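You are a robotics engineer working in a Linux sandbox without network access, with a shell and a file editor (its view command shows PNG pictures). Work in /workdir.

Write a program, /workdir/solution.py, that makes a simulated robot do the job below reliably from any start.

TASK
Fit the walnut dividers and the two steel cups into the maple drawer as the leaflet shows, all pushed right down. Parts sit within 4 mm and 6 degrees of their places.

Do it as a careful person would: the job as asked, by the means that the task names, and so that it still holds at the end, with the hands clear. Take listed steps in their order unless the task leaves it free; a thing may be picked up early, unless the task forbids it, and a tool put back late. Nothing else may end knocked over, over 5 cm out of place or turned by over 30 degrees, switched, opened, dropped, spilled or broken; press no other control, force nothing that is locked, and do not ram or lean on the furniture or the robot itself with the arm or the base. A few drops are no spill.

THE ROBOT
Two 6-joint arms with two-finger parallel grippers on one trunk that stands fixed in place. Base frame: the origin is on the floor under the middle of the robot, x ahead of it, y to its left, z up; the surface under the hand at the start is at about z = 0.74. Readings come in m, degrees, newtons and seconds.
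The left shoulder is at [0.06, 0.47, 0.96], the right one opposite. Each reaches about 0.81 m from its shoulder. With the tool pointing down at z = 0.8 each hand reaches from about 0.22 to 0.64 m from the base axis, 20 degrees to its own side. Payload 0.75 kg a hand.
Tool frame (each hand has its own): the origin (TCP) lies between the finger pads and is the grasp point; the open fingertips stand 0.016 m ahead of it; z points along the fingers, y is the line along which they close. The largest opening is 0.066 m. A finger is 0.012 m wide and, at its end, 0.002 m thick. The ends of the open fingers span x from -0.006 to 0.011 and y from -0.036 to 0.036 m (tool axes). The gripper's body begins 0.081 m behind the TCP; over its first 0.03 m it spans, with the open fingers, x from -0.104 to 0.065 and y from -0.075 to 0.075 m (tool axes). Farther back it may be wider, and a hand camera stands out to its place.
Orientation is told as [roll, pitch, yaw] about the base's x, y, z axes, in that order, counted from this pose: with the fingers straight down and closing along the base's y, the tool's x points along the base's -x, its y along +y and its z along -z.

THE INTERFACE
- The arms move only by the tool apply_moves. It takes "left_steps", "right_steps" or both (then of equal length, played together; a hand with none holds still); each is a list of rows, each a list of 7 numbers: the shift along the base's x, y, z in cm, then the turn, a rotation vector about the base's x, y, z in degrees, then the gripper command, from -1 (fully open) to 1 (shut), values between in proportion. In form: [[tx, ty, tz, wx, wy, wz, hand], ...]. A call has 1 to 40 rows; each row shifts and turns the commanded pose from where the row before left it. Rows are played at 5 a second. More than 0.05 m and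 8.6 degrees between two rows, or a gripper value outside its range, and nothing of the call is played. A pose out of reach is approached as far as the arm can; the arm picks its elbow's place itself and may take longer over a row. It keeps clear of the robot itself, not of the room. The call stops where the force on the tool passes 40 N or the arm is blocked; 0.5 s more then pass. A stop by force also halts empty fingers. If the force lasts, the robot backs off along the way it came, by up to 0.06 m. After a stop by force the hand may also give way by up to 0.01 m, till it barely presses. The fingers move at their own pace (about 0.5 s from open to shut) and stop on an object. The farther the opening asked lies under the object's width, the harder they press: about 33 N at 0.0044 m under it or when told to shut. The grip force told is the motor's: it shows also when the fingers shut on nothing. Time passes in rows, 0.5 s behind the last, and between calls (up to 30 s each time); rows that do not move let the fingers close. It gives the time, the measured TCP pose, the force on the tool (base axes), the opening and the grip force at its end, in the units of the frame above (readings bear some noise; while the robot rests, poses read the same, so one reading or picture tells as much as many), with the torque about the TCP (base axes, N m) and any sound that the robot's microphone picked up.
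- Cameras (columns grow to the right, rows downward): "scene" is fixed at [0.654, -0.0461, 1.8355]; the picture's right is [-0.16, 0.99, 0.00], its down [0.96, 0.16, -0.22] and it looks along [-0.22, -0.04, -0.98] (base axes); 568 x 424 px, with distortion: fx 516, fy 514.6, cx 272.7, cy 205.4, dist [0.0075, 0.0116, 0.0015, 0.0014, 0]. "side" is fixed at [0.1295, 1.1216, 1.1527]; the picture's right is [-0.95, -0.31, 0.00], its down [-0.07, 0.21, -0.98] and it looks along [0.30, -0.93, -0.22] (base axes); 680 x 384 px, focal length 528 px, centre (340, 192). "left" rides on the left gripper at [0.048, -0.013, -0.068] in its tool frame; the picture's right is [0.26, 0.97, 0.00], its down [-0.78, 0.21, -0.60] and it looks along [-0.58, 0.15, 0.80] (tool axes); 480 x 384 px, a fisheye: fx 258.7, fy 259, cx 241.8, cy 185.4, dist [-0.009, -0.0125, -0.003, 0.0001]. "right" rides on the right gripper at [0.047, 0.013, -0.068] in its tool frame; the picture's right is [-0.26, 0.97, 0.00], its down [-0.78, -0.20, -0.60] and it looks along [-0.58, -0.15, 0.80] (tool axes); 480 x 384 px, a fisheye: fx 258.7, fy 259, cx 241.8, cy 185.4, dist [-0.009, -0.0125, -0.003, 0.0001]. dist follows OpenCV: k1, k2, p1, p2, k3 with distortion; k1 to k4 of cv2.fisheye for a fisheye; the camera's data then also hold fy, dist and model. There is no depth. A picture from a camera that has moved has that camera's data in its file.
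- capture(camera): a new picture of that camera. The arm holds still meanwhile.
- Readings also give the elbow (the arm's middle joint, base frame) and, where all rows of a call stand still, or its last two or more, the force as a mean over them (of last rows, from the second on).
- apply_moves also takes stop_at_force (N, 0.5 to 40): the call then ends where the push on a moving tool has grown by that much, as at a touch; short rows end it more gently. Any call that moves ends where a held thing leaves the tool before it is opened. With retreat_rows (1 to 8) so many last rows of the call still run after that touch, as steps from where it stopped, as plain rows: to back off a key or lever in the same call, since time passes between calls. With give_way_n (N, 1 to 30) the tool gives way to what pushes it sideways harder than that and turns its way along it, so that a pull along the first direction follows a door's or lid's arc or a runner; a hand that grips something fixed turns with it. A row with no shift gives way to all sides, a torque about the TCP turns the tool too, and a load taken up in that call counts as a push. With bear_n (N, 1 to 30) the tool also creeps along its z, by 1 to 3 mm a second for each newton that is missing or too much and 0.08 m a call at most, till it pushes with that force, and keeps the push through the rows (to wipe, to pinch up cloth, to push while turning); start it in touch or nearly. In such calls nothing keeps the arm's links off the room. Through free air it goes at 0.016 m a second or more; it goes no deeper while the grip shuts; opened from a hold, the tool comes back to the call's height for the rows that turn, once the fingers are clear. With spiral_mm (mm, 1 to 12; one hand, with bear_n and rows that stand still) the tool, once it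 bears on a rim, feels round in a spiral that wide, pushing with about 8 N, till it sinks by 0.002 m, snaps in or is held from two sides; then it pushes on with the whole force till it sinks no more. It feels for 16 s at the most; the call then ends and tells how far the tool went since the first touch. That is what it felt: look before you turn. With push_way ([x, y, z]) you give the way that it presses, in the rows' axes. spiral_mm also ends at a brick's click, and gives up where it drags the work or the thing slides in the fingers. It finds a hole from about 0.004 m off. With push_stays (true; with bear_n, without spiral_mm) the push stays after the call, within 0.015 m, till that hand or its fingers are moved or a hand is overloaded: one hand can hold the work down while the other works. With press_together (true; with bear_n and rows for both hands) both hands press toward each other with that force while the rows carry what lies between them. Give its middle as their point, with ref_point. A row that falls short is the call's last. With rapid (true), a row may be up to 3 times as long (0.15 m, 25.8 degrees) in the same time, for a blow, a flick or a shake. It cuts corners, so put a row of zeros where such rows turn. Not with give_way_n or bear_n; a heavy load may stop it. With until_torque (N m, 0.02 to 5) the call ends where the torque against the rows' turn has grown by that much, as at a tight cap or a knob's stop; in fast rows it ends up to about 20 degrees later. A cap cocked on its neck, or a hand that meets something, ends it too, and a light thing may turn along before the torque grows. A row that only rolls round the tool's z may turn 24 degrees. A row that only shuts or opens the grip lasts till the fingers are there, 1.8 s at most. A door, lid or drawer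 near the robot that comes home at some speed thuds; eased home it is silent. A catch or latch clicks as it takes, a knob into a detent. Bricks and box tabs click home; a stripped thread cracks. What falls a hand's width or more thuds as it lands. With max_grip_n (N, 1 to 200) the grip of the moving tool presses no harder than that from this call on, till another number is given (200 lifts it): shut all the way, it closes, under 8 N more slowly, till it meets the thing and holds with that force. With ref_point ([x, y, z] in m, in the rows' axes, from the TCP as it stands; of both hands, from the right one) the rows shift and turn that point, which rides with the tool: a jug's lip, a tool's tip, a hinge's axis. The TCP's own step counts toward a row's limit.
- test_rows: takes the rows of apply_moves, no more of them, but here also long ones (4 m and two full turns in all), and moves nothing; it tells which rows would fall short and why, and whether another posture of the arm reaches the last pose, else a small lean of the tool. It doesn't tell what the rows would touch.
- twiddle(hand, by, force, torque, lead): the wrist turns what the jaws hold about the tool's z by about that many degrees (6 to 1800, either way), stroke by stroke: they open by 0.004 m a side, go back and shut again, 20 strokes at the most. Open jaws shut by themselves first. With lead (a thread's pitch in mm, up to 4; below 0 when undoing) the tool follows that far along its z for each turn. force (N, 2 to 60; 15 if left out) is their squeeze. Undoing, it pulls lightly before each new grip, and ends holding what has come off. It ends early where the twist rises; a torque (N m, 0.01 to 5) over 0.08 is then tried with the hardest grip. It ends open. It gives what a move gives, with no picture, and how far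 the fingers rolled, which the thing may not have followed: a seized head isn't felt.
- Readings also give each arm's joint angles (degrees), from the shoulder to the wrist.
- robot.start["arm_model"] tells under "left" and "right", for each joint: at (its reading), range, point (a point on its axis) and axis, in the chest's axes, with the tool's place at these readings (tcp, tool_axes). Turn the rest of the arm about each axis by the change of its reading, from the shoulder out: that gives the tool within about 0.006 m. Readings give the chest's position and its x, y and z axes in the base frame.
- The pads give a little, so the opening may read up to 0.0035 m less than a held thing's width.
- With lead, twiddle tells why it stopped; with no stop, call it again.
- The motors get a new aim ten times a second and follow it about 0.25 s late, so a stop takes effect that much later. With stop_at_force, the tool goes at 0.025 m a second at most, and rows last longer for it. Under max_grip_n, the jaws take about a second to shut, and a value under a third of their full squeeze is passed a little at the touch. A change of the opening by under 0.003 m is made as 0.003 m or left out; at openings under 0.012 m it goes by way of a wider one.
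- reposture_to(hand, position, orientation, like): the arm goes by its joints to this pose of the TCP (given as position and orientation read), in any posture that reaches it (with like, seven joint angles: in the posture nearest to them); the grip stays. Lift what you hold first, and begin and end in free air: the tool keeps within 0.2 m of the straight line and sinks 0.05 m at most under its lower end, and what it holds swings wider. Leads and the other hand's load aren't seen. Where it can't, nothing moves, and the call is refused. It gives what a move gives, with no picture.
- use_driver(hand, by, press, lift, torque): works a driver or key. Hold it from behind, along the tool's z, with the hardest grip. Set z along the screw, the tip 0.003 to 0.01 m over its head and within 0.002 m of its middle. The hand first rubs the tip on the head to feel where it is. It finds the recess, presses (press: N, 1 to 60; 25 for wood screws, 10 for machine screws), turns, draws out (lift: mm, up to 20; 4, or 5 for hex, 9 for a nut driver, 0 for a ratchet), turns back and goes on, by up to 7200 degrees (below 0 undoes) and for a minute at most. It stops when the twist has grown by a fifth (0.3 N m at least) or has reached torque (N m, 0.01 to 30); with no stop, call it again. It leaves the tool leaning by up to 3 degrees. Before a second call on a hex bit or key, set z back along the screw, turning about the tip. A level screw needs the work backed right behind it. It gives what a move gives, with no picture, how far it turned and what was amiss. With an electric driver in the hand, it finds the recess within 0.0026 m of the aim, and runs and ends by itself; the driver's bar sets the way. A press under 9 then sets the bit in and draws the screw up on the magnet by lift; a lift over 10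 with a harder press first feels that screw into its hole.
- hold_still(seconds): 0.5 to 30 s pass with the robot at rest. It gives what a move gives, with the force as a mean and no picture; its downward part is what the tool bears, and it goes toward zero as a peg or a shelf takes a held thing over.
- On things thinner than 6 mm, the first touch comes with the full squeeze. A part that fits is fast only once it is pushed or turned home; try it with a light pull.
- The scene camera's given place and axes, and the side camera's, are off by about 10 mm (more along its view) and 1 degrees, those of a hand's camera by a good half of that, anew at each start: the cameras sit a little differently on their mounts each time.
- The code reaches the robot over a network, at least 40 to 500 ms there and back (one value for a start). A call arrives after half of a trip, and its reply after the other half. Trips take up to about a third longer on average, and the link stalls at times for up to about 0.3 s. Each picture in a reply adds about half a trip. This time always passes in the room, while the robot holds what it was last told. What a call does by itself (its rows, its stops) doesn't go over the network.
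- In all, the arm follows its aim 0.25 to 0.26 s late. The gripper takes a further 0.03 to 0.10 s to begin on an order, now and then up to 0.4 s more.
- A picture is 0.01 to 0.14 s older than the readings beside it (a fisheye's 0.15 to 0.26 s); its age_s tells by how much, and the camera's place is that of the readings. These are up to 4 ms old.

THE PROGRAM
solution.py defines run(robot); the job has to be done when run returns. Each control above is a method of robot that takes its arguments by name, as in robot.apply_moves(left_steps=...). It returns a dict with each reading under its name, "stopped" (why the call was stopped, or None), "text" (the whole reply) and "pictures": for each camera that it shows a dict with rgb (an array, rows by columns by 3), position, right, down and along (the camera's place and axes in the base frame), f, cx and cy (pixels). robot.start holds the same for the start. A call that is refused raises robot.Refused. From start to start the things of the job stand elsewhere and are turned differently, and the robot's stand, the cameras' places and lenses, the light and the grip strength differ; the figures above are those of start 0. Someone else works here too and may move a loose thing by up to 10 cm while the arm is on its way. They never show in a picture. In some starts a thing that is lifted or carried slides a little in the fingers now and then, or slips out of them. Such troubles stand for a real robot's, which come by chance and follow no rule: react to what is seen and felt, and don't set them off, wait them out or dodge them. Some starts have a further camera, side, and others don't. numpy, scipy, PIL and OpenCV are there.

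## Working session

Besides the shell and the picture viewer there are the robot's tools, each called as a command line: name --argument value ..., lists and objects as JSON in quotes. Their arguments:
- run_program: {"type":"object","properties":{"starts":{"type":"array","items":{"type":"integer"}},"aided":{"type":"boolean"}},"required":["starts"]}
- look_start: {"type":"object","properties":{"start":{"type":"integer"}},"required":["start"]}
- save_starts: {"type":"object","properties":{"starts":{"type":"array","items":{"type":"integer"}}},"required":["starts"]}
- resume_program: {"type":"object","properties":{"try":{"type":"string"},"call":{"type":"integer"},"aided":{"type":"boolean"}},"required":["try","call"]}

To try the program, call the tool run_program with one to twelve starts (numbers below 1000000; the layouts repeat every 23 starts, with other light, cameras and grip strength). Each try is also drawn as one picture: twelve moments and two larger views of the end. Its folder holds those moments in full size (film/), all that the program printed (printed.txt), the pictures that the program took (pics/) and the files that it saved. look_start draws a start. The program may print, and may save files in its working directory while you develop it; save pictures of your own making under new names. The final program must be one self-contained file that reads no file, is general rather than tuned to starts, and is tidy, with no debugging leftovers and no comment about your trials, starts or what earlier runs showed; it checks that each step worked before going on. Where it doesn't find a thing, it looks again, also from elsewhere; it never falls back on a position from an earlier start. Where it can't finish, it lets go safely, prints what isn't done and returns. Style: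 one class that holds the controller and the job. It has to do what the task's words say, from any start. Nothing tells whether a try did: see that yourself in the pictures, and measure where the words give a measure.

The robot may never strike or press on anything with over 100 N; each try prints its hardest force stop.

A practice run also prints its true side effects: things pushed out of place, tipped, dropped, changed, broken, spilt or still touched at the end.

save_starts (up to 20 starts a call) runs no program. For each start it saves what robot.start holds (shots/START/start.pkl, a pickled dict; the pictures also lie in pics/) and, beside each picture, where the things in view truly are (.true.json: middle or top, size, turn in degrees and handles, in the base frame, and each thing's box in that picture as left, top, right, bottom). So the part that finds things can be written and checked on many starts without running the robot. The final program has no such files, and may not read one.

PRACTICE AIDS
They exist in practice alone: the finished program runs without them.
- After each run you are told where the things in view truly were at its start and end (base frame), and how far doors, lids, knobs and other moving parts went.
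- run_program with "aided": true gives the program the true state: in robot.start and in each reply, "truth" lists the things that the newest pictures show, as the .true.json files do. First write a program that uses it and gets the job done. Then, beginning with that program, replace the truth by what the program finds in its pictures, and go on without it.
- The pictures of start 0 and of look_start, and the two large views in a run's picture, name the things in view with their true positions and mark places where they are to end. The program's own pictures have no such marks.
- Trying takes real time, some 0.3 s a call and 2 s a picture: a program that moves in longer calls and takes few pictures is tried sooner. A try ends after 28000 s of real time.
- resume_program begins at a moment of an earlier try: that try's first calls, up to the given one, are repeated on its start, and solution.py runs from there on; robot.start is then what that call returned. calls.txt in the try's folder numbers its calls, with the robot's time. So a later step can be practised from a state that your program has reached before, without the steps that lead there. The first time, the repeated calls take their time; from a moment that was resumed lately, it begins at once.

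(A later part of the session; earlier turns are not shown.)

View /workdir/runs/011_start23/film.png

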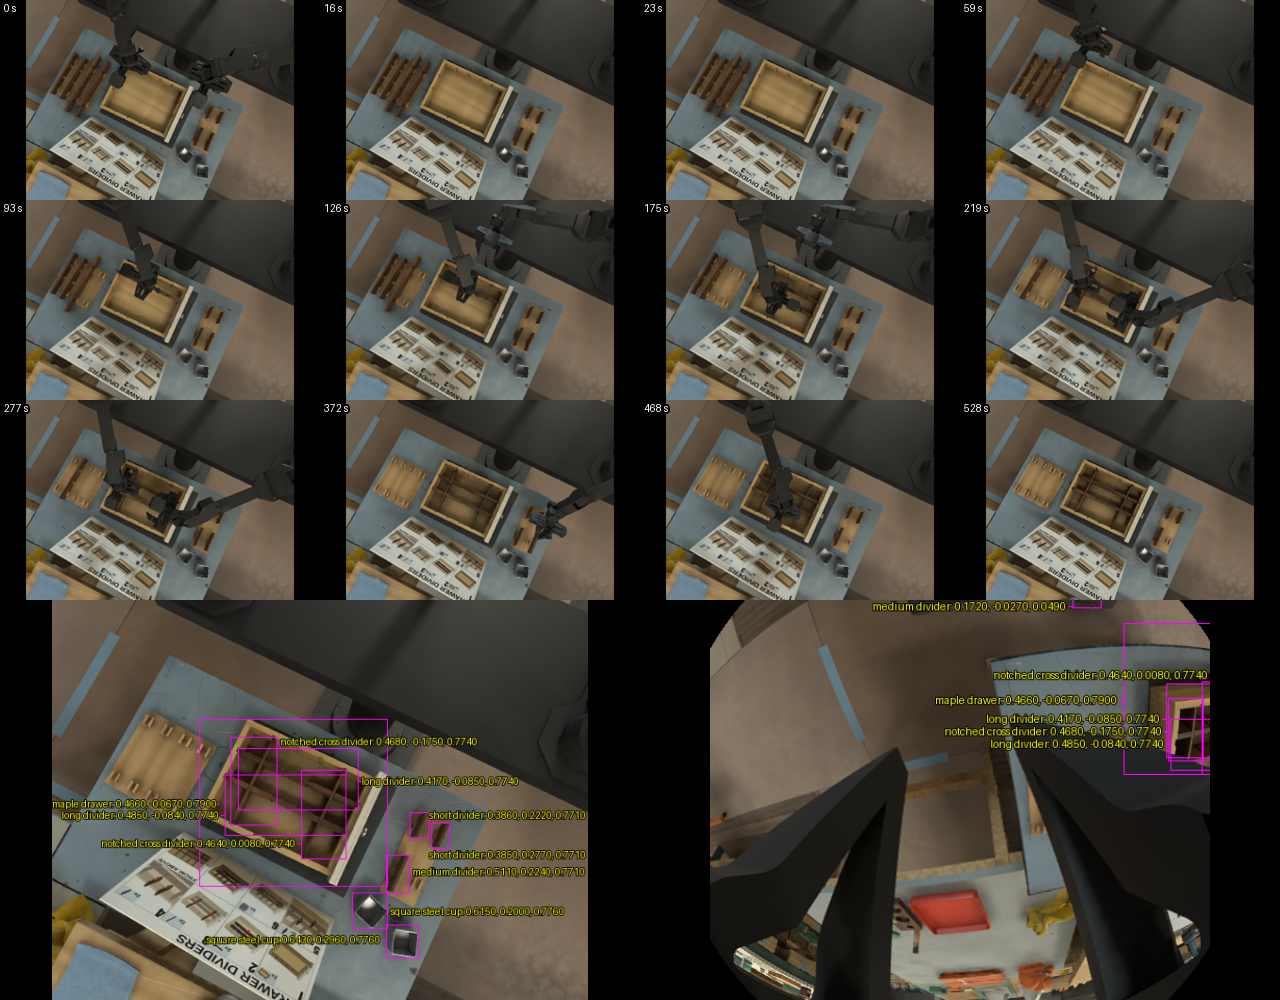

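```bash
cd /workdir; for s in 25 34; do echo == $s; grep -v "fit#\|REFUSED" runs/011_start$s/log.txt | cut -c1-150 | sed 's/  */ /g'; done
```

```text
== 25
locate drawer scene True [0.36000001430511475, 0.28999999165534973, 0.23999999463558197, 0.23999999463558197] [498.1 -51.6 740. ] -87
locate long rest scene True [0.5899999737739563, 0.5099999904632568, 0.36000001430511475, 0.36000001430511475] [ 500.2 -363.3 740. ] 2
locate short rest scene True [0.4399999976158142, 0.3199999928474426] [432.8 263.3 740. ] -3
locate leaflet scene True [0.09000000357627869, 0.05999999865889549] [ 777. -114. 740.] 0
locate cup scene True [0.05000000074505806, 0.03999999910593033] [739.8 169.1 776. ] 57
locate cup scene True [0.03999999910593033] [687.1 263.8 776. ] 68
[21 70s] PLAN long pick cost 0.4 right at=0,0 w=12 lean=7 cam=-1 lift 0 [ 0. -49.4]
[31 87s] PLAN long held cost 0.0 right at=0,0 w=12 lean=7 cam=-1 lift 0 [ 0. -49.4]
[39 110s] hover long [-0.9 0.7 77.6] [-0.9 -0.6 77. ] F [0.7 0.7 0. ] inhand [ 0.6 0.1 -1.1 0.3 0.1 -0.2]
[42 112s] hover long [-0. 1.3 68.8] [-0. 1.4 69.5] F [ 0.3 0.5 -0.6] inhand [ 0.7 0.1 -1.3 0.4 0.2 -0.2]
[45 120s] wiggle0 long [ 0.9 -0. 57.2] [ 0.9 0. 59.7] F [-3.1 -2.7 -1. ] inhand [ 0.5 0.1 -1.1 0.5 0.1 -0.3]
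[48 123s] down long [-1.5 -0.3 40.2] [-1.5 0.1 38. ] F [0.5 1.2 1.2] inhand [ 0.6 0.1 -1.2 0.6 0.3 -0.4]
[51 126s] down long [-1.1 0.1 17.2] [-1.1 0. 16.1] F [-0.9 -0.8 0.1] inhand [ 0.4 0.1 -0.9 0.6 0.3 -0.3]
[54 129s] down long [-1.1 0.1 -0.2] [-1.1 -0.4 -0.2] F [-0.4 -1.4 7. ] inhand [ 0.6 0.1 -1.1 0.6 0.4 -0.3]
[58 133s] seated long [-0.8 0.8 -0.5] [-0.8 0.7 -0.5] F [ 0.4 0.7 -1.8] inhand 
[58 133s] PLAN long pick cost 0.9 right at=0,0 w=12 lean=-22 cam=-1 lift 0 [ 0. 18.8]
[68 148s] PLAN long held cost 0.5 right at=-1,-0 w=12 lean=-22 cam=-1 lift 0 [ 0. 18.8]
[74 157s] hover long [ 1.4 0.5 77.7] [ 1.4 0.3 79.2] F [ 5. 3.2 -2.4] inhand [-0.1 0.2 -1.7 0.6 -0.1 -0. ]
[77 159s] hover long [ 2.5 -0.8 64.5] [ 2.5 -0.9 65.7] F [-0.5 -0.5 -0.3] inhand [ 0.3 0.3 -2.4 0.6 0.2 0. ]
[80 167s] wiggle0 long [ 1.4 -0.3 56.2] [ 1.3 -0.4 60.1] F [ 3.8 3.8 -2. ] inhand [-0.3 0.3 -1.5 0.6 -0.3 -0. ]
[83 170s] down long [ 4. -0.2 22.3] [ 1.8 -0.1 59.4] F [2.5 1.7 1. ] inhand [-0.3 0.2 -2.7 0.3 -7.1 -0.1]
[86 178s] wiggle1 long [ 3.4 -0.6 36.6] [ 2.4 0.5 61.7] F [ 5.5 4.1 -3.1] inhand [ -0.2 0.2 -3.2 0.3 -10.8 -0.1]
[89 187s] wiggle2 long [ 1.4 -1. 45. ] [ 1.3 0.2 53.5] F [ 5.3 4.6 -2.8] inhand [ -0.3 0.1 -3.1 0.2 -11.4 -0.1]
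[92 190s] down long [ 0.5 -0.3 30.4] [ 0.5 0.3 27.3] F [1.7 1.3 0.9] inhand [ -0. 0.2 -3.1 0.1 -10.7 -0.2]
[95 193s] down long [ 1.1 -0.6 6.8] [ 1. 0.3 13.1] F [-1.5 -2.6 -0.2] inhand [ -0.2 0.2 -3.2 0.1 -12. -0.3]
[98 196s] down long [-0.8 0. 0.5] [-0.8 1.2 0.1] F [-0.3 0.1 8.7] inhand [ -0.3 0.2 -2.9 0.2 -11.7 -0.4]
[102 200s] seated long [-0.7 0.1 -0.4] [-0.7 -0.3 -0.4] F [-0.5 1.5 -1.9] inhand 
[102 200s] PLAN cross pick cost 0.1 right at=-20,0 w=7 lean=0 cam=-1 lift 0 [91.6 0. ]
[112 217s] PLAN cross held cost 0.0 right at=-19,0 w=7 lean=-0 cam=-1 lift 0 [91.6 0. ]
[119 235s] hover cross [ 1.2 0.1 80.2] [ 1.2 -0.4 79.2] F [0.1 0.3 0.4] inhand [ 1.3 -0.4 -1.6 0.2 0.5 0.4]
[122 237s] hover cross [ 0.1 -0.5 68.6] [ 0.1 -1.4 69.2] F [-0.1 0.5 0.5] inhand [ 1.3 -0.4 -1.7 0.4 0.5 0.4]
[125 245s] wiggle0 cross [-0.6 0.3 55.6] [-0.6 -1.1 56.2] F [-2.9 -1.2 0.3] inhand [ 1.4 -0.5 -0.8 0.5 0.5 0.5]
[128 248s] down cross [-1. -0.4 42.6] [-1. -1.5 41.4] F [-0.4 -0.8 0.4] inhand [ 1.3 -0.6 -1. 0.6 0.6 0.5]
[131 251s] down cross [ 0.5 -0.5 19. ] [ 0.5 -1.4 20.4] F [-0.1 -0.3 0.8] inhand [ 0.6 -0.6 -1.2 0.8 0.5 0.6]
[134 254s] down cross [-0.6 -0.9 -1.7] [-0.6 -1.2 -4. ] F [-1.4 -1.5 7.5] inhand [ 1. -0.8 1.7 0.8 1.4 0.3]
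[138 258s] seated cross [-0.3 -3.6 -1.9] [-0.3 -2.9 -0.8] F [-0.2 0.1 -2.4] inhand 
[138 258s] PLAN cross pick cost 4.8 right at=-70,0 w=7 lean=15 cam=-1 lift 0 [-91.6 0. ]
[148 272s] PLAN cross held cost 2.1 right at=-70,0 w=7 lean=15 cam=-1 lift 0 [-91.6 0. ]
[158 304s] hover cross [-0.4 -1.9 80.1] [-0.4 -2.6 78.5] F [ 3.3 5.8 -0.8] inhand [-0.2 -0.3 -1.7 0.3 0.5 0.1]
[161 306s] hover cross [ 0.2 -3.1 67.8] [ 0.2 -4.5 67.3] F [0.4 0.7 0. ] inhand [-0. -0.3 -1.8 0.5 0.6 0.1]
[164 314s] wiggle0 cross [ 1. 0.2 56.1] [ 1. -1.2 58.3] F [-2.7 -3.7 -0.4] inhand [-0.2 -0.4 -2.4 0.8 -0.1 0.2]
[167 317s] down cross [ 0.4 0.4 42.1] [ 0.4 -1.4 43.9] F [0.3 0.3 0.9] inhand [-0.3 -0.5 -3.3 1. -0.7 0.2]
[170 320s] down cross [-1.1 -0.3 20.2] [-1.1 -1.1 19.5] F [-0.9 -1.1 1.4] inhand [-0. -0.5 -2.6 1. -0.8 0.1]
[173 323s] down cross [-0.4 0. -0.1] [-0.4 -1.5 -1.7] F [-3.2 -5.3 4.2] inhand [-0. -0.5 -2.8 1. -0.6 0.1]
[177 327s] seated cross [ 0.1 -0.2 -0.5] [ 0.1 -0. -0.7] F [ 3.6 5.9 -0.6] inhand 
[177 327s] PLAN medium pick cost 4.5 left at=-35,0 w=7 lean=37 cam=+1 right at=0,0 w=7 lean=-30 cam=+1 lift 0 [30. 68.6]
[189 357s] PLAN medium held cost 3.5 left at=-35,0 w=7 lean=37 cam=+1 right at=0,0 w=7 lean=-30 cam=+1 lift 0 [30. 68.6]
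[204 400s] PLAN medium held cost 0.3 right at=-0,-0 w=7 lean=-30 cam=+1 lift 0 [30. 68.6]
[212 419s] hover medium [-0.2 -0.7 78.4] [-0.2 -1.2 78. ] F [0. 0.1 0.6] inhand [-0.5 -0.1 -2.2 0.3 -0.5 0.1]
[215 421s] hover medium [ 0.8 -0.9 67.4] [ 0.8 -0.8 67.4] F [-0.6 -0.6 1. ] inhand [-0.6 -0.1 -1.6 0.3 -1. 0.1]
[218 429s] wiggle0 medium [ 0.4 0.2 57. ] [ 0.4 0.3 57.2] F [-1.1 -1.1 0.5] inhand [-0.5 -0.1 -1.6 0.3 -1. 0.1]
[221 431s] down medium [-0.1 0.9 43.6] [-0.1 0.6 43.4] F [0.6 0.6 1.8] inhand [-0.3 -0.1 -1.2 0.3 -0.7 0.1]
[224 434s] down medium [ 0.3 0.9 22.3] [ 0.2 0.6 24.6] F [ 1.1 -0.1 2.5] inhand [-1. -0.1 -2. 0.4 0.8 0.1]
[227 437s] down medium [-0.4 0.3 1.6] [-0.4 0.3 2. ] F [1.7 0.3 1.9] inhand [-0.6 -0.1 -1.2 0.5 1.2 -0. ]
[230 439s] down medium [-1.5 -0.4 -0.5] [-1.5 -0.1 -1.7] F [-1.6 -1.4 10.2] inhand [-0.6 -0.1 -1.3 0.5 1.2 -0. ]
[234 444s] seated medium [ 0.6 0.6 -0.9] [0.6 0.8 0.1] F [ 1.1 0.2 -1.3] inhand 
[234 444s] PLAN medium pick cost 6.5 left at=35,0 w=7 lean=-22 cam=-1 right at=-15,0 w=7 lean=38 cam=-1 lift 5 [-30. 68.6]
[244 459s] PLAN medium held cost 5.9 left at=36,-0 w=7 lean=-23 cam=-1 right at=-10,0 w=7 lean=38 cam=-1 lift 0 [-30. 68.6]
[258 489s] PLAN medium held cost 1.4 right at=-9,0 w=7 lean=37 cam=-1 lift 0 [-30. 68.6]
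[266 506s] hover medium [-0.3 -1.2 78.3] [-0.3 -1.1 78.4] F [ 0.1 1.2 -0.1] inhand [ 0.5 0.2 -3.9 0.1 -0.1 0.2]
[269 508s] hover medium [ 0.3 -1.2 69.9] [ 0.3 -1.2 69.3] F [-3. -3.2 -0.4] inhand [ 0.4 0.1 -3.3 0. 0.1 0.2]
[272 516s] wiggle0 medium [ 1.2 1.3 55.5] [ 1.2 0.7 53.5] F [-2.9 -4.7 0.5] inhand [ 0.6 0.1 -1.7 0.1 1. 0.1]
[275 519s] down medium [-1.3 0.8 44.5] [-1.4 0.3 45.6] F [4.2 4.7 0.2] inhand [ 2. 0.2 -2.9 0.4 0.2 0.2]
[278 522s] down medium [ 0.7 1.2 26.2] [ 0.7 0.1 24.9] F [-5. -4.5 3.6] inhand [ 1. 0.2 -2.3 0.7 0.9 0.2]
[281 525s] down medium [0.4 0.4 0.9] [0.3 0.3 2.1] F [-0.1 0.6 1.3] inhand [ 0.8 0.2 -2.5 0.8 0.1 0.1]
[285 529s] seated medium [-0.7 -0.1 -0.1] [-0.7 -0.1 -0.8] F [ 0.9 0.8 -1.3] inhand 
[285 529s] PLAN short pick cost 2.1 left at=-10,0 w=7 lean=-15 cam=-1 lift 0 [-30. -83.9]
[295 548s] PLAN short held cost 1.9 left at=-9,-0 w=7 lean=-15 cam=-1 lift 0 [-30. -83.9]
[306 581s] hover short [-1.2 -1.7 80. ] [-1.3 -2.1 80.5] F [ 4.6 -6.7 -0.8] inhand [ 1.8 -0.1 -1.3 -0. 0.1 -0. ]
[309 584s] hover short [-0.4 -2. 67.8] [-0.4 -1.8 68. ] F [ 1.1 -1.2 1.2] inhand [ 2. -0.1 -1.4 -0. 0.3 -0. ]
[312 592s] wiggle0 short [ 0.6 -0.6 59.5] [ 0.6 -0.5 59.9] F [ 3.2 -6.3 -1.9] inhand [ 1.8 -0.1 -1.5 -0. 0.2 -0. ]
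[315 595s] down short [ 1.5 -1.5 44.5] [ 1.5 -1. 46.3] F [ 0.2 -0.1 1.8] inhand [ 1.6 -0.1 -1.5 0. -1.2 -0.1]
[318 598s] down short [-0.3 0.6 42.4] [-0.3 0.4 41.8] F [-6.4 9.3 18.5] inhand [ 1.5 -0.1 -3.2 0. -1.4 -0. ]
[321 601s] down short [ 1.2 -0. 42.6] [ 1.1 0. 44.4] F [-5.4 8.2 18.1] inhand [ 1.3 -0.7 -10.2 0.1 -3.7 0. ]
[324 610s] wiggle1 short [ 0.5 -0.4 36.2] [ 0.5 0.2 38.4] F [ 2. -3.1 -1.2] inhand [ 0.9 -0.4 -10.7 0.4 -4.1 -0.3]
[327 613s] down short [ 1.4 -1.1 14.9] [ 1.4 -1. 15. ] F [-0.7 -0.9 0. ] inhand [ 0.6 -0.5 -11.4 0.4 -3.8 -0.1]
[330 616s] down short [ 1. -0.3 -0.3] [ 1. -0.5 0.5] F [-1.9 5.1 4.8] inhand [ 0.9 -0.5 -11.7 0.4 -4.5 -0.1]
[334 620s] seated short [-0.6 -0.6 -0.2] [-0.6 -0.6 -0.4] F [ 0.3 -0.6 -1.2] inhand 
[334 620s] PLAN short pick cost 6.7 left at=-20,0 w=7 lean=45 cam=-1 right at=15,0 w=7 lean=-22 cam=-1 lift 14 [ 30. -15.3]
[345 643s] PLAN short held cost 5.7 left at=-21,-0 w=7 lean=46 cam=-1 right at=15,0 w=7 lean=-22 cam=-1 lift 14 [ 30. -15.3]
[359 678s] PLAN short held cost 2.6 right at=16,-0 w=7 lean=-23 cam=-1 lift 18 [ 30. -15.3]
[368 702s] hover short [ 1.2 -0.5 62.9] [ 1.2 -0.5 63.2] F [0.5 0.7 0.9] inhand [ 0.5 0.3 3.4 0. 1.2 -0.1]
[371 704s] hover short [-0. -1. 52.7] [-0. -0.9 53.4] F [0.2 0.1 0.5] inhand [ 0.1 0.2 3.5 0. 0.7 -0.1]
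[374 713s] wiggle0 short [ 1. 0.2 39.9] [ 0.9 0.2 41.4] F [-1.7 -2.8 0.4] inhand [-0.1 0.2 3.5 0. 0.2 -0.1]
[377 716s] down short [ 0.7 0.9 17.8] [ 0.7 1.1 18.1] F [-0.2 -0.3 0.8] inhand [-0.1 0.3 2.8 -0.1 0. -0.2]
[381 720s] seated short [-0. 1.1 -0.2] [-0. 1.1 -0.3] F [ 0.5 -0.3 -2. ] inhand 
[381 720s] PLAN cup pick cost 5.4 left at=-26,5 w=1 lean=-45 cam=+1 lift 0 [-123.3 -83.4]
[392 740s] PLAN cup held cost 0.1 left at=-26,4 w=1 lean=-45 cam=+1 lift 0 [-123.3 -83.4]
[403 779s] hover cup [ 2.9 1.4 79.9] [ 2.9 1.6 80. ] F [-1. 2.1 0.2] inhand [ 1.8 -0.4 -3.5 0.3 2.2 -0.4]
[406 782s] hover cup [ 0.5 -0.9 69.1] [ 0.5 -0.9 69.1] F [ 0.4 -0.9 0.6] inhand [ 1.9 -0.3 -1.5 0.3 2.7 -0.4]
[409 790s] wiggle0 cup [ 0.7 -1.5 56.3] [ 0.7 -1.4 56.4] F [ 1.5 -3.3 -2.4] inhand [ 1.1 -0.4 -1.4 0.2 1.2 -0.5]
[412 793s] down cup [ 0.8 -1.9 41.2] [ 0.8 -1.9 41.3] F [-0.7 2.6 0.6] inhand [ 1.7 -0.4 -1.4 0.1 -0.5 -0.5]
[415 796s] down cup [ 0.8 -1.3 18.4] [ 0.8 -1. 18.6] F [-1.1 2.5 -0.4] inhand [ 1.8 -0.5 -1.2 -0. -0.3 -0.5]
[418 799s] down cup [0.3 0.6 0.6] [0.3 0.6 0.7] F [-0.8 0. 3.9] inhand [ 3.1 -0.5 -4. -0. -1.1 -0.5]
[422 804s] seated cup [-0.4 -0.2 0.3] [-0.4 -0.2 -0.8] F [ 1.7 -1.8 -2.2] inhand 
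[422 804s] PLAN cup pick cost 8.8 left at=-26,5 w=1 lean=-23 cam=+1 right at=15,-0 w=54 lean=-60 cam=+1 lift 18 [123.3 -83.4]
[432 824s] PLAN cup held cost 8.3 left at=-27,5 w=1 lean=-24 cam=+1 right at=15,-0 w=54 lean=-60 cam=+1 lift 18 [123.3 -83.4]
[447 868s] PLAN cup held cost 2.7 right at=15,0 w=54 lean=-60 cam=+1 lift 18 [123.3 -83.4]
[456 893s] hover cup [-0.2 -0.4 80.7] [-0.2 -1.8 80.4] F [-1.1 -1.2 -0.1] inhand [-1.4 -1. -0.6 2.7 -1. 1.5]
[459 896s] hover cup [ 1. 0.2 69.2] [ 1. -0.5 69.3] F [-1.1 -1.7 0.2] inhand [-1.3 -1.1 -0.5 3. -0.8 1.9]
[462 904s] wiggle0 cup [ 0.4 0.4 62.9] [ 0.2 0.4 66.8] F [2.2 1.2 3.3] inhand [-0.7 -1.1 -2. 3. 3.9 2. ]
[465 912s] wiggle1 cup [ 0.4 1. 59.8] [-0.1 0.9 67.3] F [3.1 1.9 3.3] inhand [-0.1 -1.2 -3.7 2.9 8.6 2. ]
[468 920s] wiggle2 cup [-3.9 0.9 56.4] [-3.9 0.8 57.9] F [ 3.1 1.2 -2.1] inhand [-0.5 -1.2 -3.1 3.1 6.3 2.1]
[471 923s] down cup [-4.4 1.3 49.5] [-4.4 1. 48.1] F [0.7 1.9 3.5] inhand [-0.5 -1.2 -2.9 3.1 5.6 2.2]
[474 932s] wiggle1 cup [-5.1 0.9 49.7] [-5.3 0.6 44.8] F [ 0.8 -0.3 1.9] inhand [-0.9 -1.2 -1.5 3.4 2.8 2. ]
[477 940s] wiggle2 cup [-7.8 1. 50.9] [-9.2 1. 38.8] F [ 1.1 -0.8 2.3] inhand [-3. -0.9 0.9 3.4 -5.2 2.1]
[480 943s] hover cup [ 1.1 1.5 78.8] [ 1.1 0.9 78.6] F [-0.5 -0.3 -2.7] inhand [-3. -1.1 1.2 3.7 -5.2 2.7]
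[483 945s] hover cup [ 0.4 -1.6 69.8] [ 0.4 -2.1 69.5] F [ 0. -0.2 0.9] inhand [-3.2 -1.2 1.2 4. -5.6 2.9]
[486 954s] wiggle0 cup [-4.2 0.7 62.4] [-4.2 0.7 61.4] F [ 4.1 2.4 -0.7] inhand [-3.2 -1.2 1.2 4. -5.6 2.9]
[489 956s] down cup [-4. 1.6 59.5] [-4.1 0.7 57.1] F [2. 1.8 2.6] inhand [-3.9 -1.4 2. 4.1 -7.6 3.3]
[492 959s] down cup [-3. 2. 48.9] [-3. 1.7 47.7] F [-1.6 0.7 3. ] inhand [-3. -1.2 1.1 4.1 -8.3 3.1]
[495 967s] wiggle1 cup [-3.4 1.6 48.3] [-3.4 0.9 46.1] F [ 0.2 -0.3 4.4] inhand [-2.8 -1.3 1.5 4.3 -8.8 3.2]
[498 975s] wiggle2 cup [-3.9 1.6 48.9] [-4.1 0.3 44.9] F [-0.2 -2.1 4.8] inhand [ -5.7 -1.5 1.4 4.6 -10.1 3.1]
[498 975s] SETBACK Setback('the steel cup did not go in')
[503 991s] PLAN cup held cost 5.0 right at=14,-0 w=54 lean=-57 cam=+1 lift 24 [123.3 -83.4]
[511 1010s] hover cup [-0.2 1.5 80.7] [-0.2 1.5 80.2] F [-1.4 -0.7 0.3] inhand [ -3.4 -1.5 3.5 4.8 -12.5 2. ]
[514 1013s] hover cup [ 1.9 -0.9 67.5] [ 1.8 -0.8 71. ] F [1.2 0.6 1. ] inhand [-3.8 -1.4 3.1 4.4 -8.8 2.5]
[517 1021s] wiggle0 cup [-3.2 0.8 57. ] [-3.2 0.9 57.9] F [ 1.6 0.5 -1.2] inhand [ -3.3 -1.3 4. 4.4 -11.6 2.2]
[520 1024s] down cup [-2.1 1.1 43.7] [-2.1 0.6 44.3] F [0.1 1.2 1.6] inhand [ -3.1 -1.2 4.6 4.3 -11. 2.2]
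[523 1027s] down cup [-3.3 0.4 31.9] [-3.4 -0.5 29.8] F [0.7 1.6 3. ] inhand [ -5.1 -0.9 1.6 4. -12.6 1.8]
[526 1030s] down cup [-3.1 0.1 23.5] [-3.1 0.1 23.2] F [-1.4 1.3 1.2] inhand [ -5.4 -0.9 1.8 3.7 -12.7 1.8]
[530 1034s] seated cup [-0.3 0.1 0.2] [-0.3 0.1 -0.4] F [ 1. 0.2 -1.9] inhand 
== 34
locate drawer scene True [0.550000011920929, 0.3100000023841858, 0.30000001192092896, 0.28999999165534973] [472.1 66.9 740. ] 98
locate long rest scene True [0.5199999809265137, 0.4000000059604645, 0.30000001192092896, 0.2800000011920929] [ 461.7 -302.1 740. ] -4
locate short rest scene True [0.6000000238418579, 0.4699999988079071] [446.9 319.6 740. ] -3
locate leaflet scene True [0.1899999976158142, 0.14000000059604645, 0.12999999523162842, 0.10999999940395355] [750. 6. 740.] 0
locate cup scene True [0.12999999523162842] [650. 303.4 776. ] 6
locate cup scene True [0.05999999865889549, 0.03999999910593033] [609.4 425.2 776. ] 6
[22 74s] PLAN long pick cost 3.9 right at=-20,0 w=12 lean=30 cam=-1 lift 0 [ 0. 18.8]
[32 93s] PLAN long held cost 1.9 right at=-20,-0 w=12 lean=30 cam=-1 lift 0 [ 0. 18.8]
[40 116s] hover long [ 0. -0.6 80. ] [ 0. -1.7 81.4] F [1.1 0.8 0.1] inhand [-0.7 -0.1 -1.6 0.5 0.2 0.2]
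[43 119s] hover long [-1.5 -1. 68.7] [-1.5 -1. 68.3] F [ 0.8 -0.2 0.4] inhand [-0.6 -0.1 -1.7 0.5 0.2 0.2]
[46 127s] wiggle0 long [-1.7 0.5 54.9] [-1.7 -0.3 53.8] F [-2.1 -3.4 0. ] inhand [-0.5 -0.2 -1.5 0.5 0.3 0.2]
[49 130s] down long [-1.3 -0.1 32.4] [-1.3 -0.5 32.4] F [0.4 0.4 0.3] inhand [-0.6 -0.2 -1.7 0.7 0.1 0.3]
[52 133s] down long [-1.5 0.4 11. ] [-1.5 -0.9 10.3] F [ 0.9 1. -0.6] inhand [-0.6 -0.2 -1.5 0.8 0.2 0.3]
[55 136s] down long [ 0.8 -0.3 -0.1] [ 0.8 -0.9 -0.9] F [-6.7 -6.1 4.2] inhand [-0. -0.3 -0.8 0.8 0.7 0.3]
[59 140s] seated long [ 1.1 0.5 -0.2] [ 1.1 0.2 -0.3] F [-0.4 -0.2 -2.4] inhand 
[59 140s] PLAN long pick cost 5.3 right at=-20,0 w=12 lean=37 cam=+1 left at=20,-0 w=12 lean=-30 cam=+1 lift 0 [ 0. -49.4]
[69 160s] PLAN long held cost 3.9 right at=-22,0 w=12 lean=37 cam=+1 left at=20,-0 w=12 lean=-30 cam=+1 lift 0 [ 0. -49.4]
[86 211s] PLAN long held cost 0.0 left at=20,0 w=12 lean=-30 cam=+1 lift 0 [ 0. -49.4]
[95 230s] hover long [-1.1 1.1 78.5] [-1.1 0.1 78.5] F [-0.1 -0.7 0.9] inhand [ 0.2 0.3 0.1 -0.6 0.3 0.3]
[98 232s] hover long [ 3. 2.5 69.3] [ 3. 0.4 69.5] F [ 0.8 0.5 -0.2] inhand [ 2.6 -0.3 -1.9 -0.6 0.5 0.6]
[101 240s] wiggle0 long [-2.1 -1.4 60.8] [-2.1 -0.3 54.1] F [0. 0.5 1.1] inhand [ 0.1 -0. -0.2 -0.4 -0.7 0.6]
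[104 243s] down long [-0.9 0.1 46.3] [-1.9 0.4 21.7] F [-0.3 -0.3 1.1] inhand [-0.7 0.1 -1.4 -0.7 -5.5 0.7]
[107 246s] down long [ 0.4 -0.5 11.7] [ 0.4 -0.2 10.3] F [-3.4 2.8 0. ] inhand [-0.9 0.2 -1.4 -0.8 -5.6 0.9]
[110 249s] down long [-1.6 -0.1 0.2] [-1.6 -0.7 -0.5] F [-7.3 6.2 6.2] inhand [-0.8 0.2 -1.2 -0.9 -5.6 0.9]
[114 255s] seated long [-1.3 -0.2 -0. ] [-1.3 -0.4 -0.4] F [ 0.5 -0.7 -1.4] inhand 
[114 255s] PLAN cross pick cost 1.0 right at=50,0 w=7 lean=-15 cam=-1 lift 0 [-91.6 0. ]
[124 272s] PLAN cross held cost 0.1 right at=49,0 w=7 lean=-15 cam=-1 lift 0 [-91.6 0. ]
[132 288s] hover cross [-0.5 0.7 80.2] [-0.5 1.3 80.1] F [ 0.3 -1. 0.9] inhand [-0.4 0.2 -1.5 -0. -0.2 -0. ]
[135 291s] hover cross [-1. 0.8 70. ] [-1. 0.8 69.8] F [-0.7 0.6 0.6] inhand [-0.3 0.3 -1.1 -0.3 -0.1 -0.1]
[138 299s] wiggle0 cross [ 0.5 0.5 55.3] [ 0.5 0.7 56.1] F [0.9 1.7 0.5] inhand [-0.6 0.4 -0.8 -0.5 -0.3 -0.1]
[141 302s] down cross [-0.2 0.6 42.9] [-0.2 0.8 44.3] F [0.6 0. 0.9] inhand [-0.6 0.5 -0.9 -0.7 -0.4 -0.1]
[144 306s] down cross [ 0. 1.3 22.7] [ 0. 0.8 22.3] F [0. 1.7 1.9] inhand [-0.9 0.5 -0.8 -0.9 -0.4 -0.2]
[147 314s] wiggle1 cross [ 1. 1.2 13.4] [ 1. 1.4 14.1] F [-0.8 -1. 0.9] inhand [-0.9 0.6 -0.7 -1. -0.5 -0.2]
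[150 317s] down cross [ 0.5 0.4 -0.7] [0.5 0.8 0.6] F [-3.4 -4.2 9.1] inhand [-0.9 0.6 -0.8 -1.2 -0.8 -0.3]
[154 321s] seated cross [ 0. 1.1 -0.8] [ 0. 1. -0.5] F [-0.2 0.2 -2.2] inhand 
[154 321s] PLAN cross pick cost 4.2 right at=-70,0 w=7 lean=7 cam=+1 left at=50,0 w=7 lean=-15 cam=-1 lift 0 [91.6 0. ]
[164 338s] PLAN cross held cost 3.4 right at=-70,-0 w=7 lean=8 cam=+1 left at=50,0 w=7 lean=-15 cam=-1 lift 0 [91.6 0. ]
[180 383s] PLAN cross held cost 0.0 left at=49,0 w=7 lean=-15 cam=-1 lift 0 [91.6 0. ]
[189 407s] hover cross [-1.1 -1.9 78. ] [-1.1 -2.6 79. ] F [ 0.4 -0.3 1.9] inhand [-0.3 -0.1 -2.6 0.1 -0.6 0.2]
[192 410s] hover cross [-1.2 -1.2 68.7] [-1.2 -1.8 69.9] F [-0.4 -0.2 1. ] inhand [-0.5 -0.1 -2.4 0.1 -0.5 0.2]
[195 418s] wiggle0 cross [ 0.4 -0.6 54.1] [ 0.4 -1.3 56.7] F [-0.2 0.6 -0.3] inhand [-0.5 -0.1 -1.9 0.3 -0.8 0.3]
[198 420s] down cross [ 0.2 -1.3 41. ] [ 0.2 -0.4 44. ] F [0.1 0.5 0.4] inhand [-0.8 -0.1 -0.9 0.1 -1.5 0.1]
[201 424s] down cross [ 0.5 -1.6 21.2] [ 0.5 -1.4 20.6] F [ 0.3 -0.7 0.3] inhand [-0.3 -0.2 -2.2 0.5 -0.9 0.3]
[204 427s] down cross [ 0.3 -0.7 -0.4] [ 0.3 -0.2 0.4] F [-0.2 -0.3 3.7] inhand [-0.4 -0.2 -1.9 0.6 -1.2 0.4]
[208 433s] seated cross [ 0.3 -0.3 -0.7] [ 0.3 -0.5 -0.3] F [ 0.5 0. -2.8] inhand 
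[208 433s] PLAN medium pick cost 0.2 left at=-5,0 w=7 lean=7 cam=-1 lift 0 [-30. 68.6]
[218 452s] PLAN medium held cost 0.1 left at=-5,-0 w=7 lean=8 cam=-1 lift 0 [-30. 68.6]
[227 480s] hover medium [-0.3 2.7 79.7] [-0.3 2.5 79.3] F [-0.5 -0.2 1. ] inhand [ 0.1 0. -1.3 -0.1 0.3 0. ]
[230 483s] hover medium [ 0.4 1.5 68.6] [ 0.4 1.1 68.2] F [0.2 0.7 0.9] inhand [ 0.2 0.1 -1.2 -0.2 0.6 0. ]
[233 491s] wiggle0 medium [ 1. -1. 58.5] [ 1. -1.1 58. ] F [-2. 1.7 1.3] inhand [ 0.2 0.1 -1.4 -0.3 0.8 0. ]
[236 494s] down medium [ 0.1 -0.7 41.9] [ 0.1 -0.3 41.7] F [ 0.4 -0.6 0.3] inhand [ 0.3 0.1 -1.3 -0.5 0.9 -0. ]
[239 497s] down medium [-0.8 0.1 18.5] [-0.8 0.5 18.7] F [-1.1 -0.1 0.6] inhand [ 0.7 0.2 -2. -0.6 0.5 0. ]
[242 500s] down medium [-1.4 -0.9 0. ] [-1.4 -0.8 -2.3] F [-2.1 3.6 10.2] inhand [ 0.9 0.2 -0.3 -0.6 1.8 0. ]
[246 506s] seated medium [ 0.1 -0.5 -0. ] [ 0.1 -0.5 -0.5] F [ 1.4 -0.5 -1.8] inhand 
[246 506s] PLAN medium pick cost 0.1 left at=-20,0 w=7 lean=0 cam=-1 lift 0 [30. 68.6]
[256 523s] PLAN medium held cost 0.0 left at=-20,-0 w=7 lean=-0 cam=-1 lift 0 [30. 68.6]
[262 534s] hover medium [-0. 1. 79.2] [-0. 0.8 79.7] F [0.9 0.9 1. ] inhand [ 0.7 -0.2 -1.9 0.1 -0.4 0.1]
[265 537s] hover medium [ 0.2 0.4 69.3] [ 0.2 0.2 69.6] F [ 0.8 -0.4 0.8] inhand [ 0.8 -0.2 -2. 0.1 -0.4 0.1]
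[268 545s] wiggle0 medium [ 0.7 -0.9 55.3] [ 0.7 -0.9 56.2] F [-0.5 0. 0.8] inhand [ 0.7 -0.2 -2. 0.1 -0.5 0.1]
[271 548s] down medium [-0.4 -1. 42.3] [-0.4 -1.3 42.4] F [0.2 0.5 0.9] inhand [ 0.8 -0.2 -1.9 0.1 -0.4 0.1]
[274 552s] down medium [-0.6 -0.8 20.1] [-0.6 -1.1 19.5] F [-0.7 0. 1. ] inhand [ 1. -0.3 -1.7 0.1 -0.1 0.3]
[277 555s] down medium [ 0.7 -1.5 -0.6] [ 0.7 -1.3 0. ] F [-3.7 3.3 5.8] inhand [ 0.8 -0.4 -1.6 0.1 -0.3 0.3]
[281 560s] seated medium [-0.3 -0.5 -0.6] [-0.3 -0.4 -0.6] F [-0.2 -0.9 -2.4] inhand 
[281 560s] PLAN short pick cost 0.2 left at=0,0 w=7 lean=7 cam=-1 lift 0 [ 30. -15.3]
[291 578s] PLAN short held cost 0.1 left at=-0,-0 w=7 lean=7 cam=-1 lift 0 [ 30. -15.3]
[298 592s] hover short [-1.1 -0.6 64.4] [-1.1 -0.5 64.6] F [ 0.4 -1. 1.6] inhand [-0.6 -0.1 -2.1 0.1 -0.6 -0.2]
[301 595s] hover short [-0.2 -0.7 53.1] [-0.2 -0.5 52.6] F [-0.9 0.3 1.6] inhand [-0.6 -0. -1.5 0. -0.2 -0.2]
[304 603s] wiggle0 short [ 0.9 -0.3 43.3] [ 0.9 -0.2 42.5] F [-3.7 2.3 0.4] inhand [-0.5 -0. -2.1 0. 0.1 -0.2]
[307 606s] down short [ 0.4 0.8 20.8] [ 0.4 0.6 20.7] F [0.1 0.3 0.4] inhand [-0.1 0. -2.5 -0.1 0. -0.3]
[310 610s] down short [ 1. -0.2 -0.5] [ 1. -0.5 -0.7] F [-1.4 0.8 6.9] inhand [-0.3 -0. -1.9 -0.2 0.3 -0.2]
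[314 615s] seated short [-0.1 -0.2 -0.2] [-0.1 -0.3 -0.5] F [ 0.6 -0.9 -1.7] inhand 
[314 615s] PLAN short pick cost 4.4 left at=-5,0 w=7 lean=-38 cam=-1 lift 5 [-30. -83.9]
[324 631s] PLAN short held cost 3.3 left at=-6,-0 w=7 lean=-38 cam=-1 lift 5 [-30. -83.9]
[333 660s] hover short [ 0.8 0.6 81.1] [ 0.8 0.5 81. ] F [ 0.3 -0.7 1.3] inhand [ 0.6 -0. -2.1 0.2 0.2 0.2]
[336 663s] hover short [ 1. 1.1 69.2] [ 1. 1. 69.7] F [0.5 0.4 0.6] inhand [ 0.9 -0.1 -2.3 0.3 -0.1 0.3]
[339 671s] wiggle0 short [-0.8 -0.3 56.8] [-0.8 -0.3 57.6] F [ 4.7 -5.8 -1.2] inhand [ 0.8 -0.2 -2.2 0.3 -0.6 0.3]
[342 674s] down short [-0.8 -0.6 38.3] [-0.8 -0.7 38.2] F [-0.5 0.5 0.2] inhand [-0.2 -0.2 -0.9 0.3 0.1 0.4]
[345 677s] down short [ 1.9 -0.9 14.8] [ 1.9 -1.2 16.8] F [-2.3 2.6 1.9] inhand [ 0.5 -0.3 -2.3 0.5 -1.6 0.7]
[348 680s] down short [-0.5 -0.3 1.5] [-0.5 -0.1 1.7] F [-0.6 0.4 8.6] inhand [ 0.5 -0.3 -2.3 0.5 -1.6 0.7]
[352 685s] seated short [ 0.1 0.1 -0.5] [ 0.1 0.1 -0.4] F [ 0.5 -0.5 -2. ] inhand 
[352 685s] PLAN cup pick cost 1.6 left at=-5,-26 w=1 lean=22 cam=+1 lift 5 [123.3 -83.4]
[362 705s] PLAN cup held cost 0.8 left at=-4,-26 w=1 lean=23 cam=+1 lift 5 [123.3 -83.4]
[368 715s] hover cup [-0.8 0.7 76.6] [-0.8 0.6 76.8] F [-1.9 0.6 -0.3] inhand [-0.5 0.3 -1.1 0.3 0.5 -0. ]
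[371 718s] hover cup [-1.6 1.2 68. ] [-1.6 1.4 67.7] F [-0.8 1.8 0.4] inhand [-0.3 0.3 -1.3 0.4 0.6 0. ]
[374 726s] wiggle0 cup [ 0.6 -0.8 58.8] [ 0.5 -0.8 59.3] F [ 2.5 -3.2 -0.9] inhand [-0.2 0.3 -1.6 0.4 1.3 0.1]
[377 729s] down cup [ 0.4 -3.5 48.1] [ 0.4 -3.5 48.1] F [-1.3 0.6 7.3] inhand [-0.6 0.2 -1.3 0.5 0.7 0.1]
[380 737s] wiggle1 cup [ 0. -1. 41.3] [ 0. -0.8 40.7] F [ 3.4 -2.7 -0.8] inhand [-0.9 0.3 -0.2 0.5 -0.1 0.1]
[383 740s] down cup [ 1.7 0.4 20.3] [ 1.6 0.4 21.8] F [ 1. -1. 0.8] inhand [ 0.1 0.3 -1.3 0.6 1.5 0.1]
[386 743s] down cup [ 0.3 -0.9 0.8] [ 0.3 -0.7 0.4] F [-4.8 3.2 0.3] inhand [-0.4 0.3 -0.2 0.6 0.8 0.1]
[390 748s] seated cup [-0.3 -0.1 1.3] [-0.3 -0. 0.8] F [ 0.4 -0.5 -2.5] inhand 
[390 748s] PLAN cup pick cost 9.2 left at=0,15 w=54 lean=-60 cam=+1 right at=5,-26 w=1 lean=-38 cam=+1 lift 0 [-123.3 -83.4]
[400 768s] PLAN cup held cost 6.4 left at=-0,16 w=54 lean=-60 cam=+1 right at=5,-26 w=1 lean=-37 cam=-1 lift 0 [-123.3 -83.4]
[413 802s] PLAN cup held cost 1.2 right at=7,-26 w=1 lean=-38 cam=-1 lift 0 [-123.3 -83.4]
[421 825s] hover cup [-2.3 0.7 82.5] [-2.3 0.4 82.8] F [ 0.3 1.7 -0.1] inhand [ 3.8 -0.5 -1.2 -0.2 0.4 -0.3]
[424 828s] hover cup [ 1.9 -1.4 71.4] [ 1.9 -1.5 71. ] F [ 3.4 2.9 -1. ] inhand [ 0.7 -0.6 -0.8 -0.3 0.9 -0.3]
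[427 836s] wiggle0 cup [-1. -0.1 51.3] [-1. -0.2 50.2] F [-1.4 -0.3 0. ] inhand [ 2.4 -0.5 -0.2 -0.4 2.1 -0.3]
[430 845s] wiggle1 cup [ 0.7 1.7 35.3] [ 0.7 1.7 35. ] F [-3. -4.3 0.4] inhand [ 3.3 -0.6 0.4 -0.4 1.4 -0.3]
[433 848s] down cup [-1.4 -0.5 9.7] [-1.4 -0.4 8.6] F [0.1 1.3 0.4] inhand [ 2.9 -0.6 1. -0.3 2.3 -0.3]
[436 851s] down cup [-1.9 -1. -1.1] [-1.9 -0.8 -2.1] F [-6.7 -7.8 6.7] inhand [ 3. -0.6 0.7 -0.4 3.2 -0.3]
[440 855s] seated cup [-0. -0.1 -0.4] [-0. -0.1 -0.8] F [ 1.9 2.6 -1.5] inhand 
```

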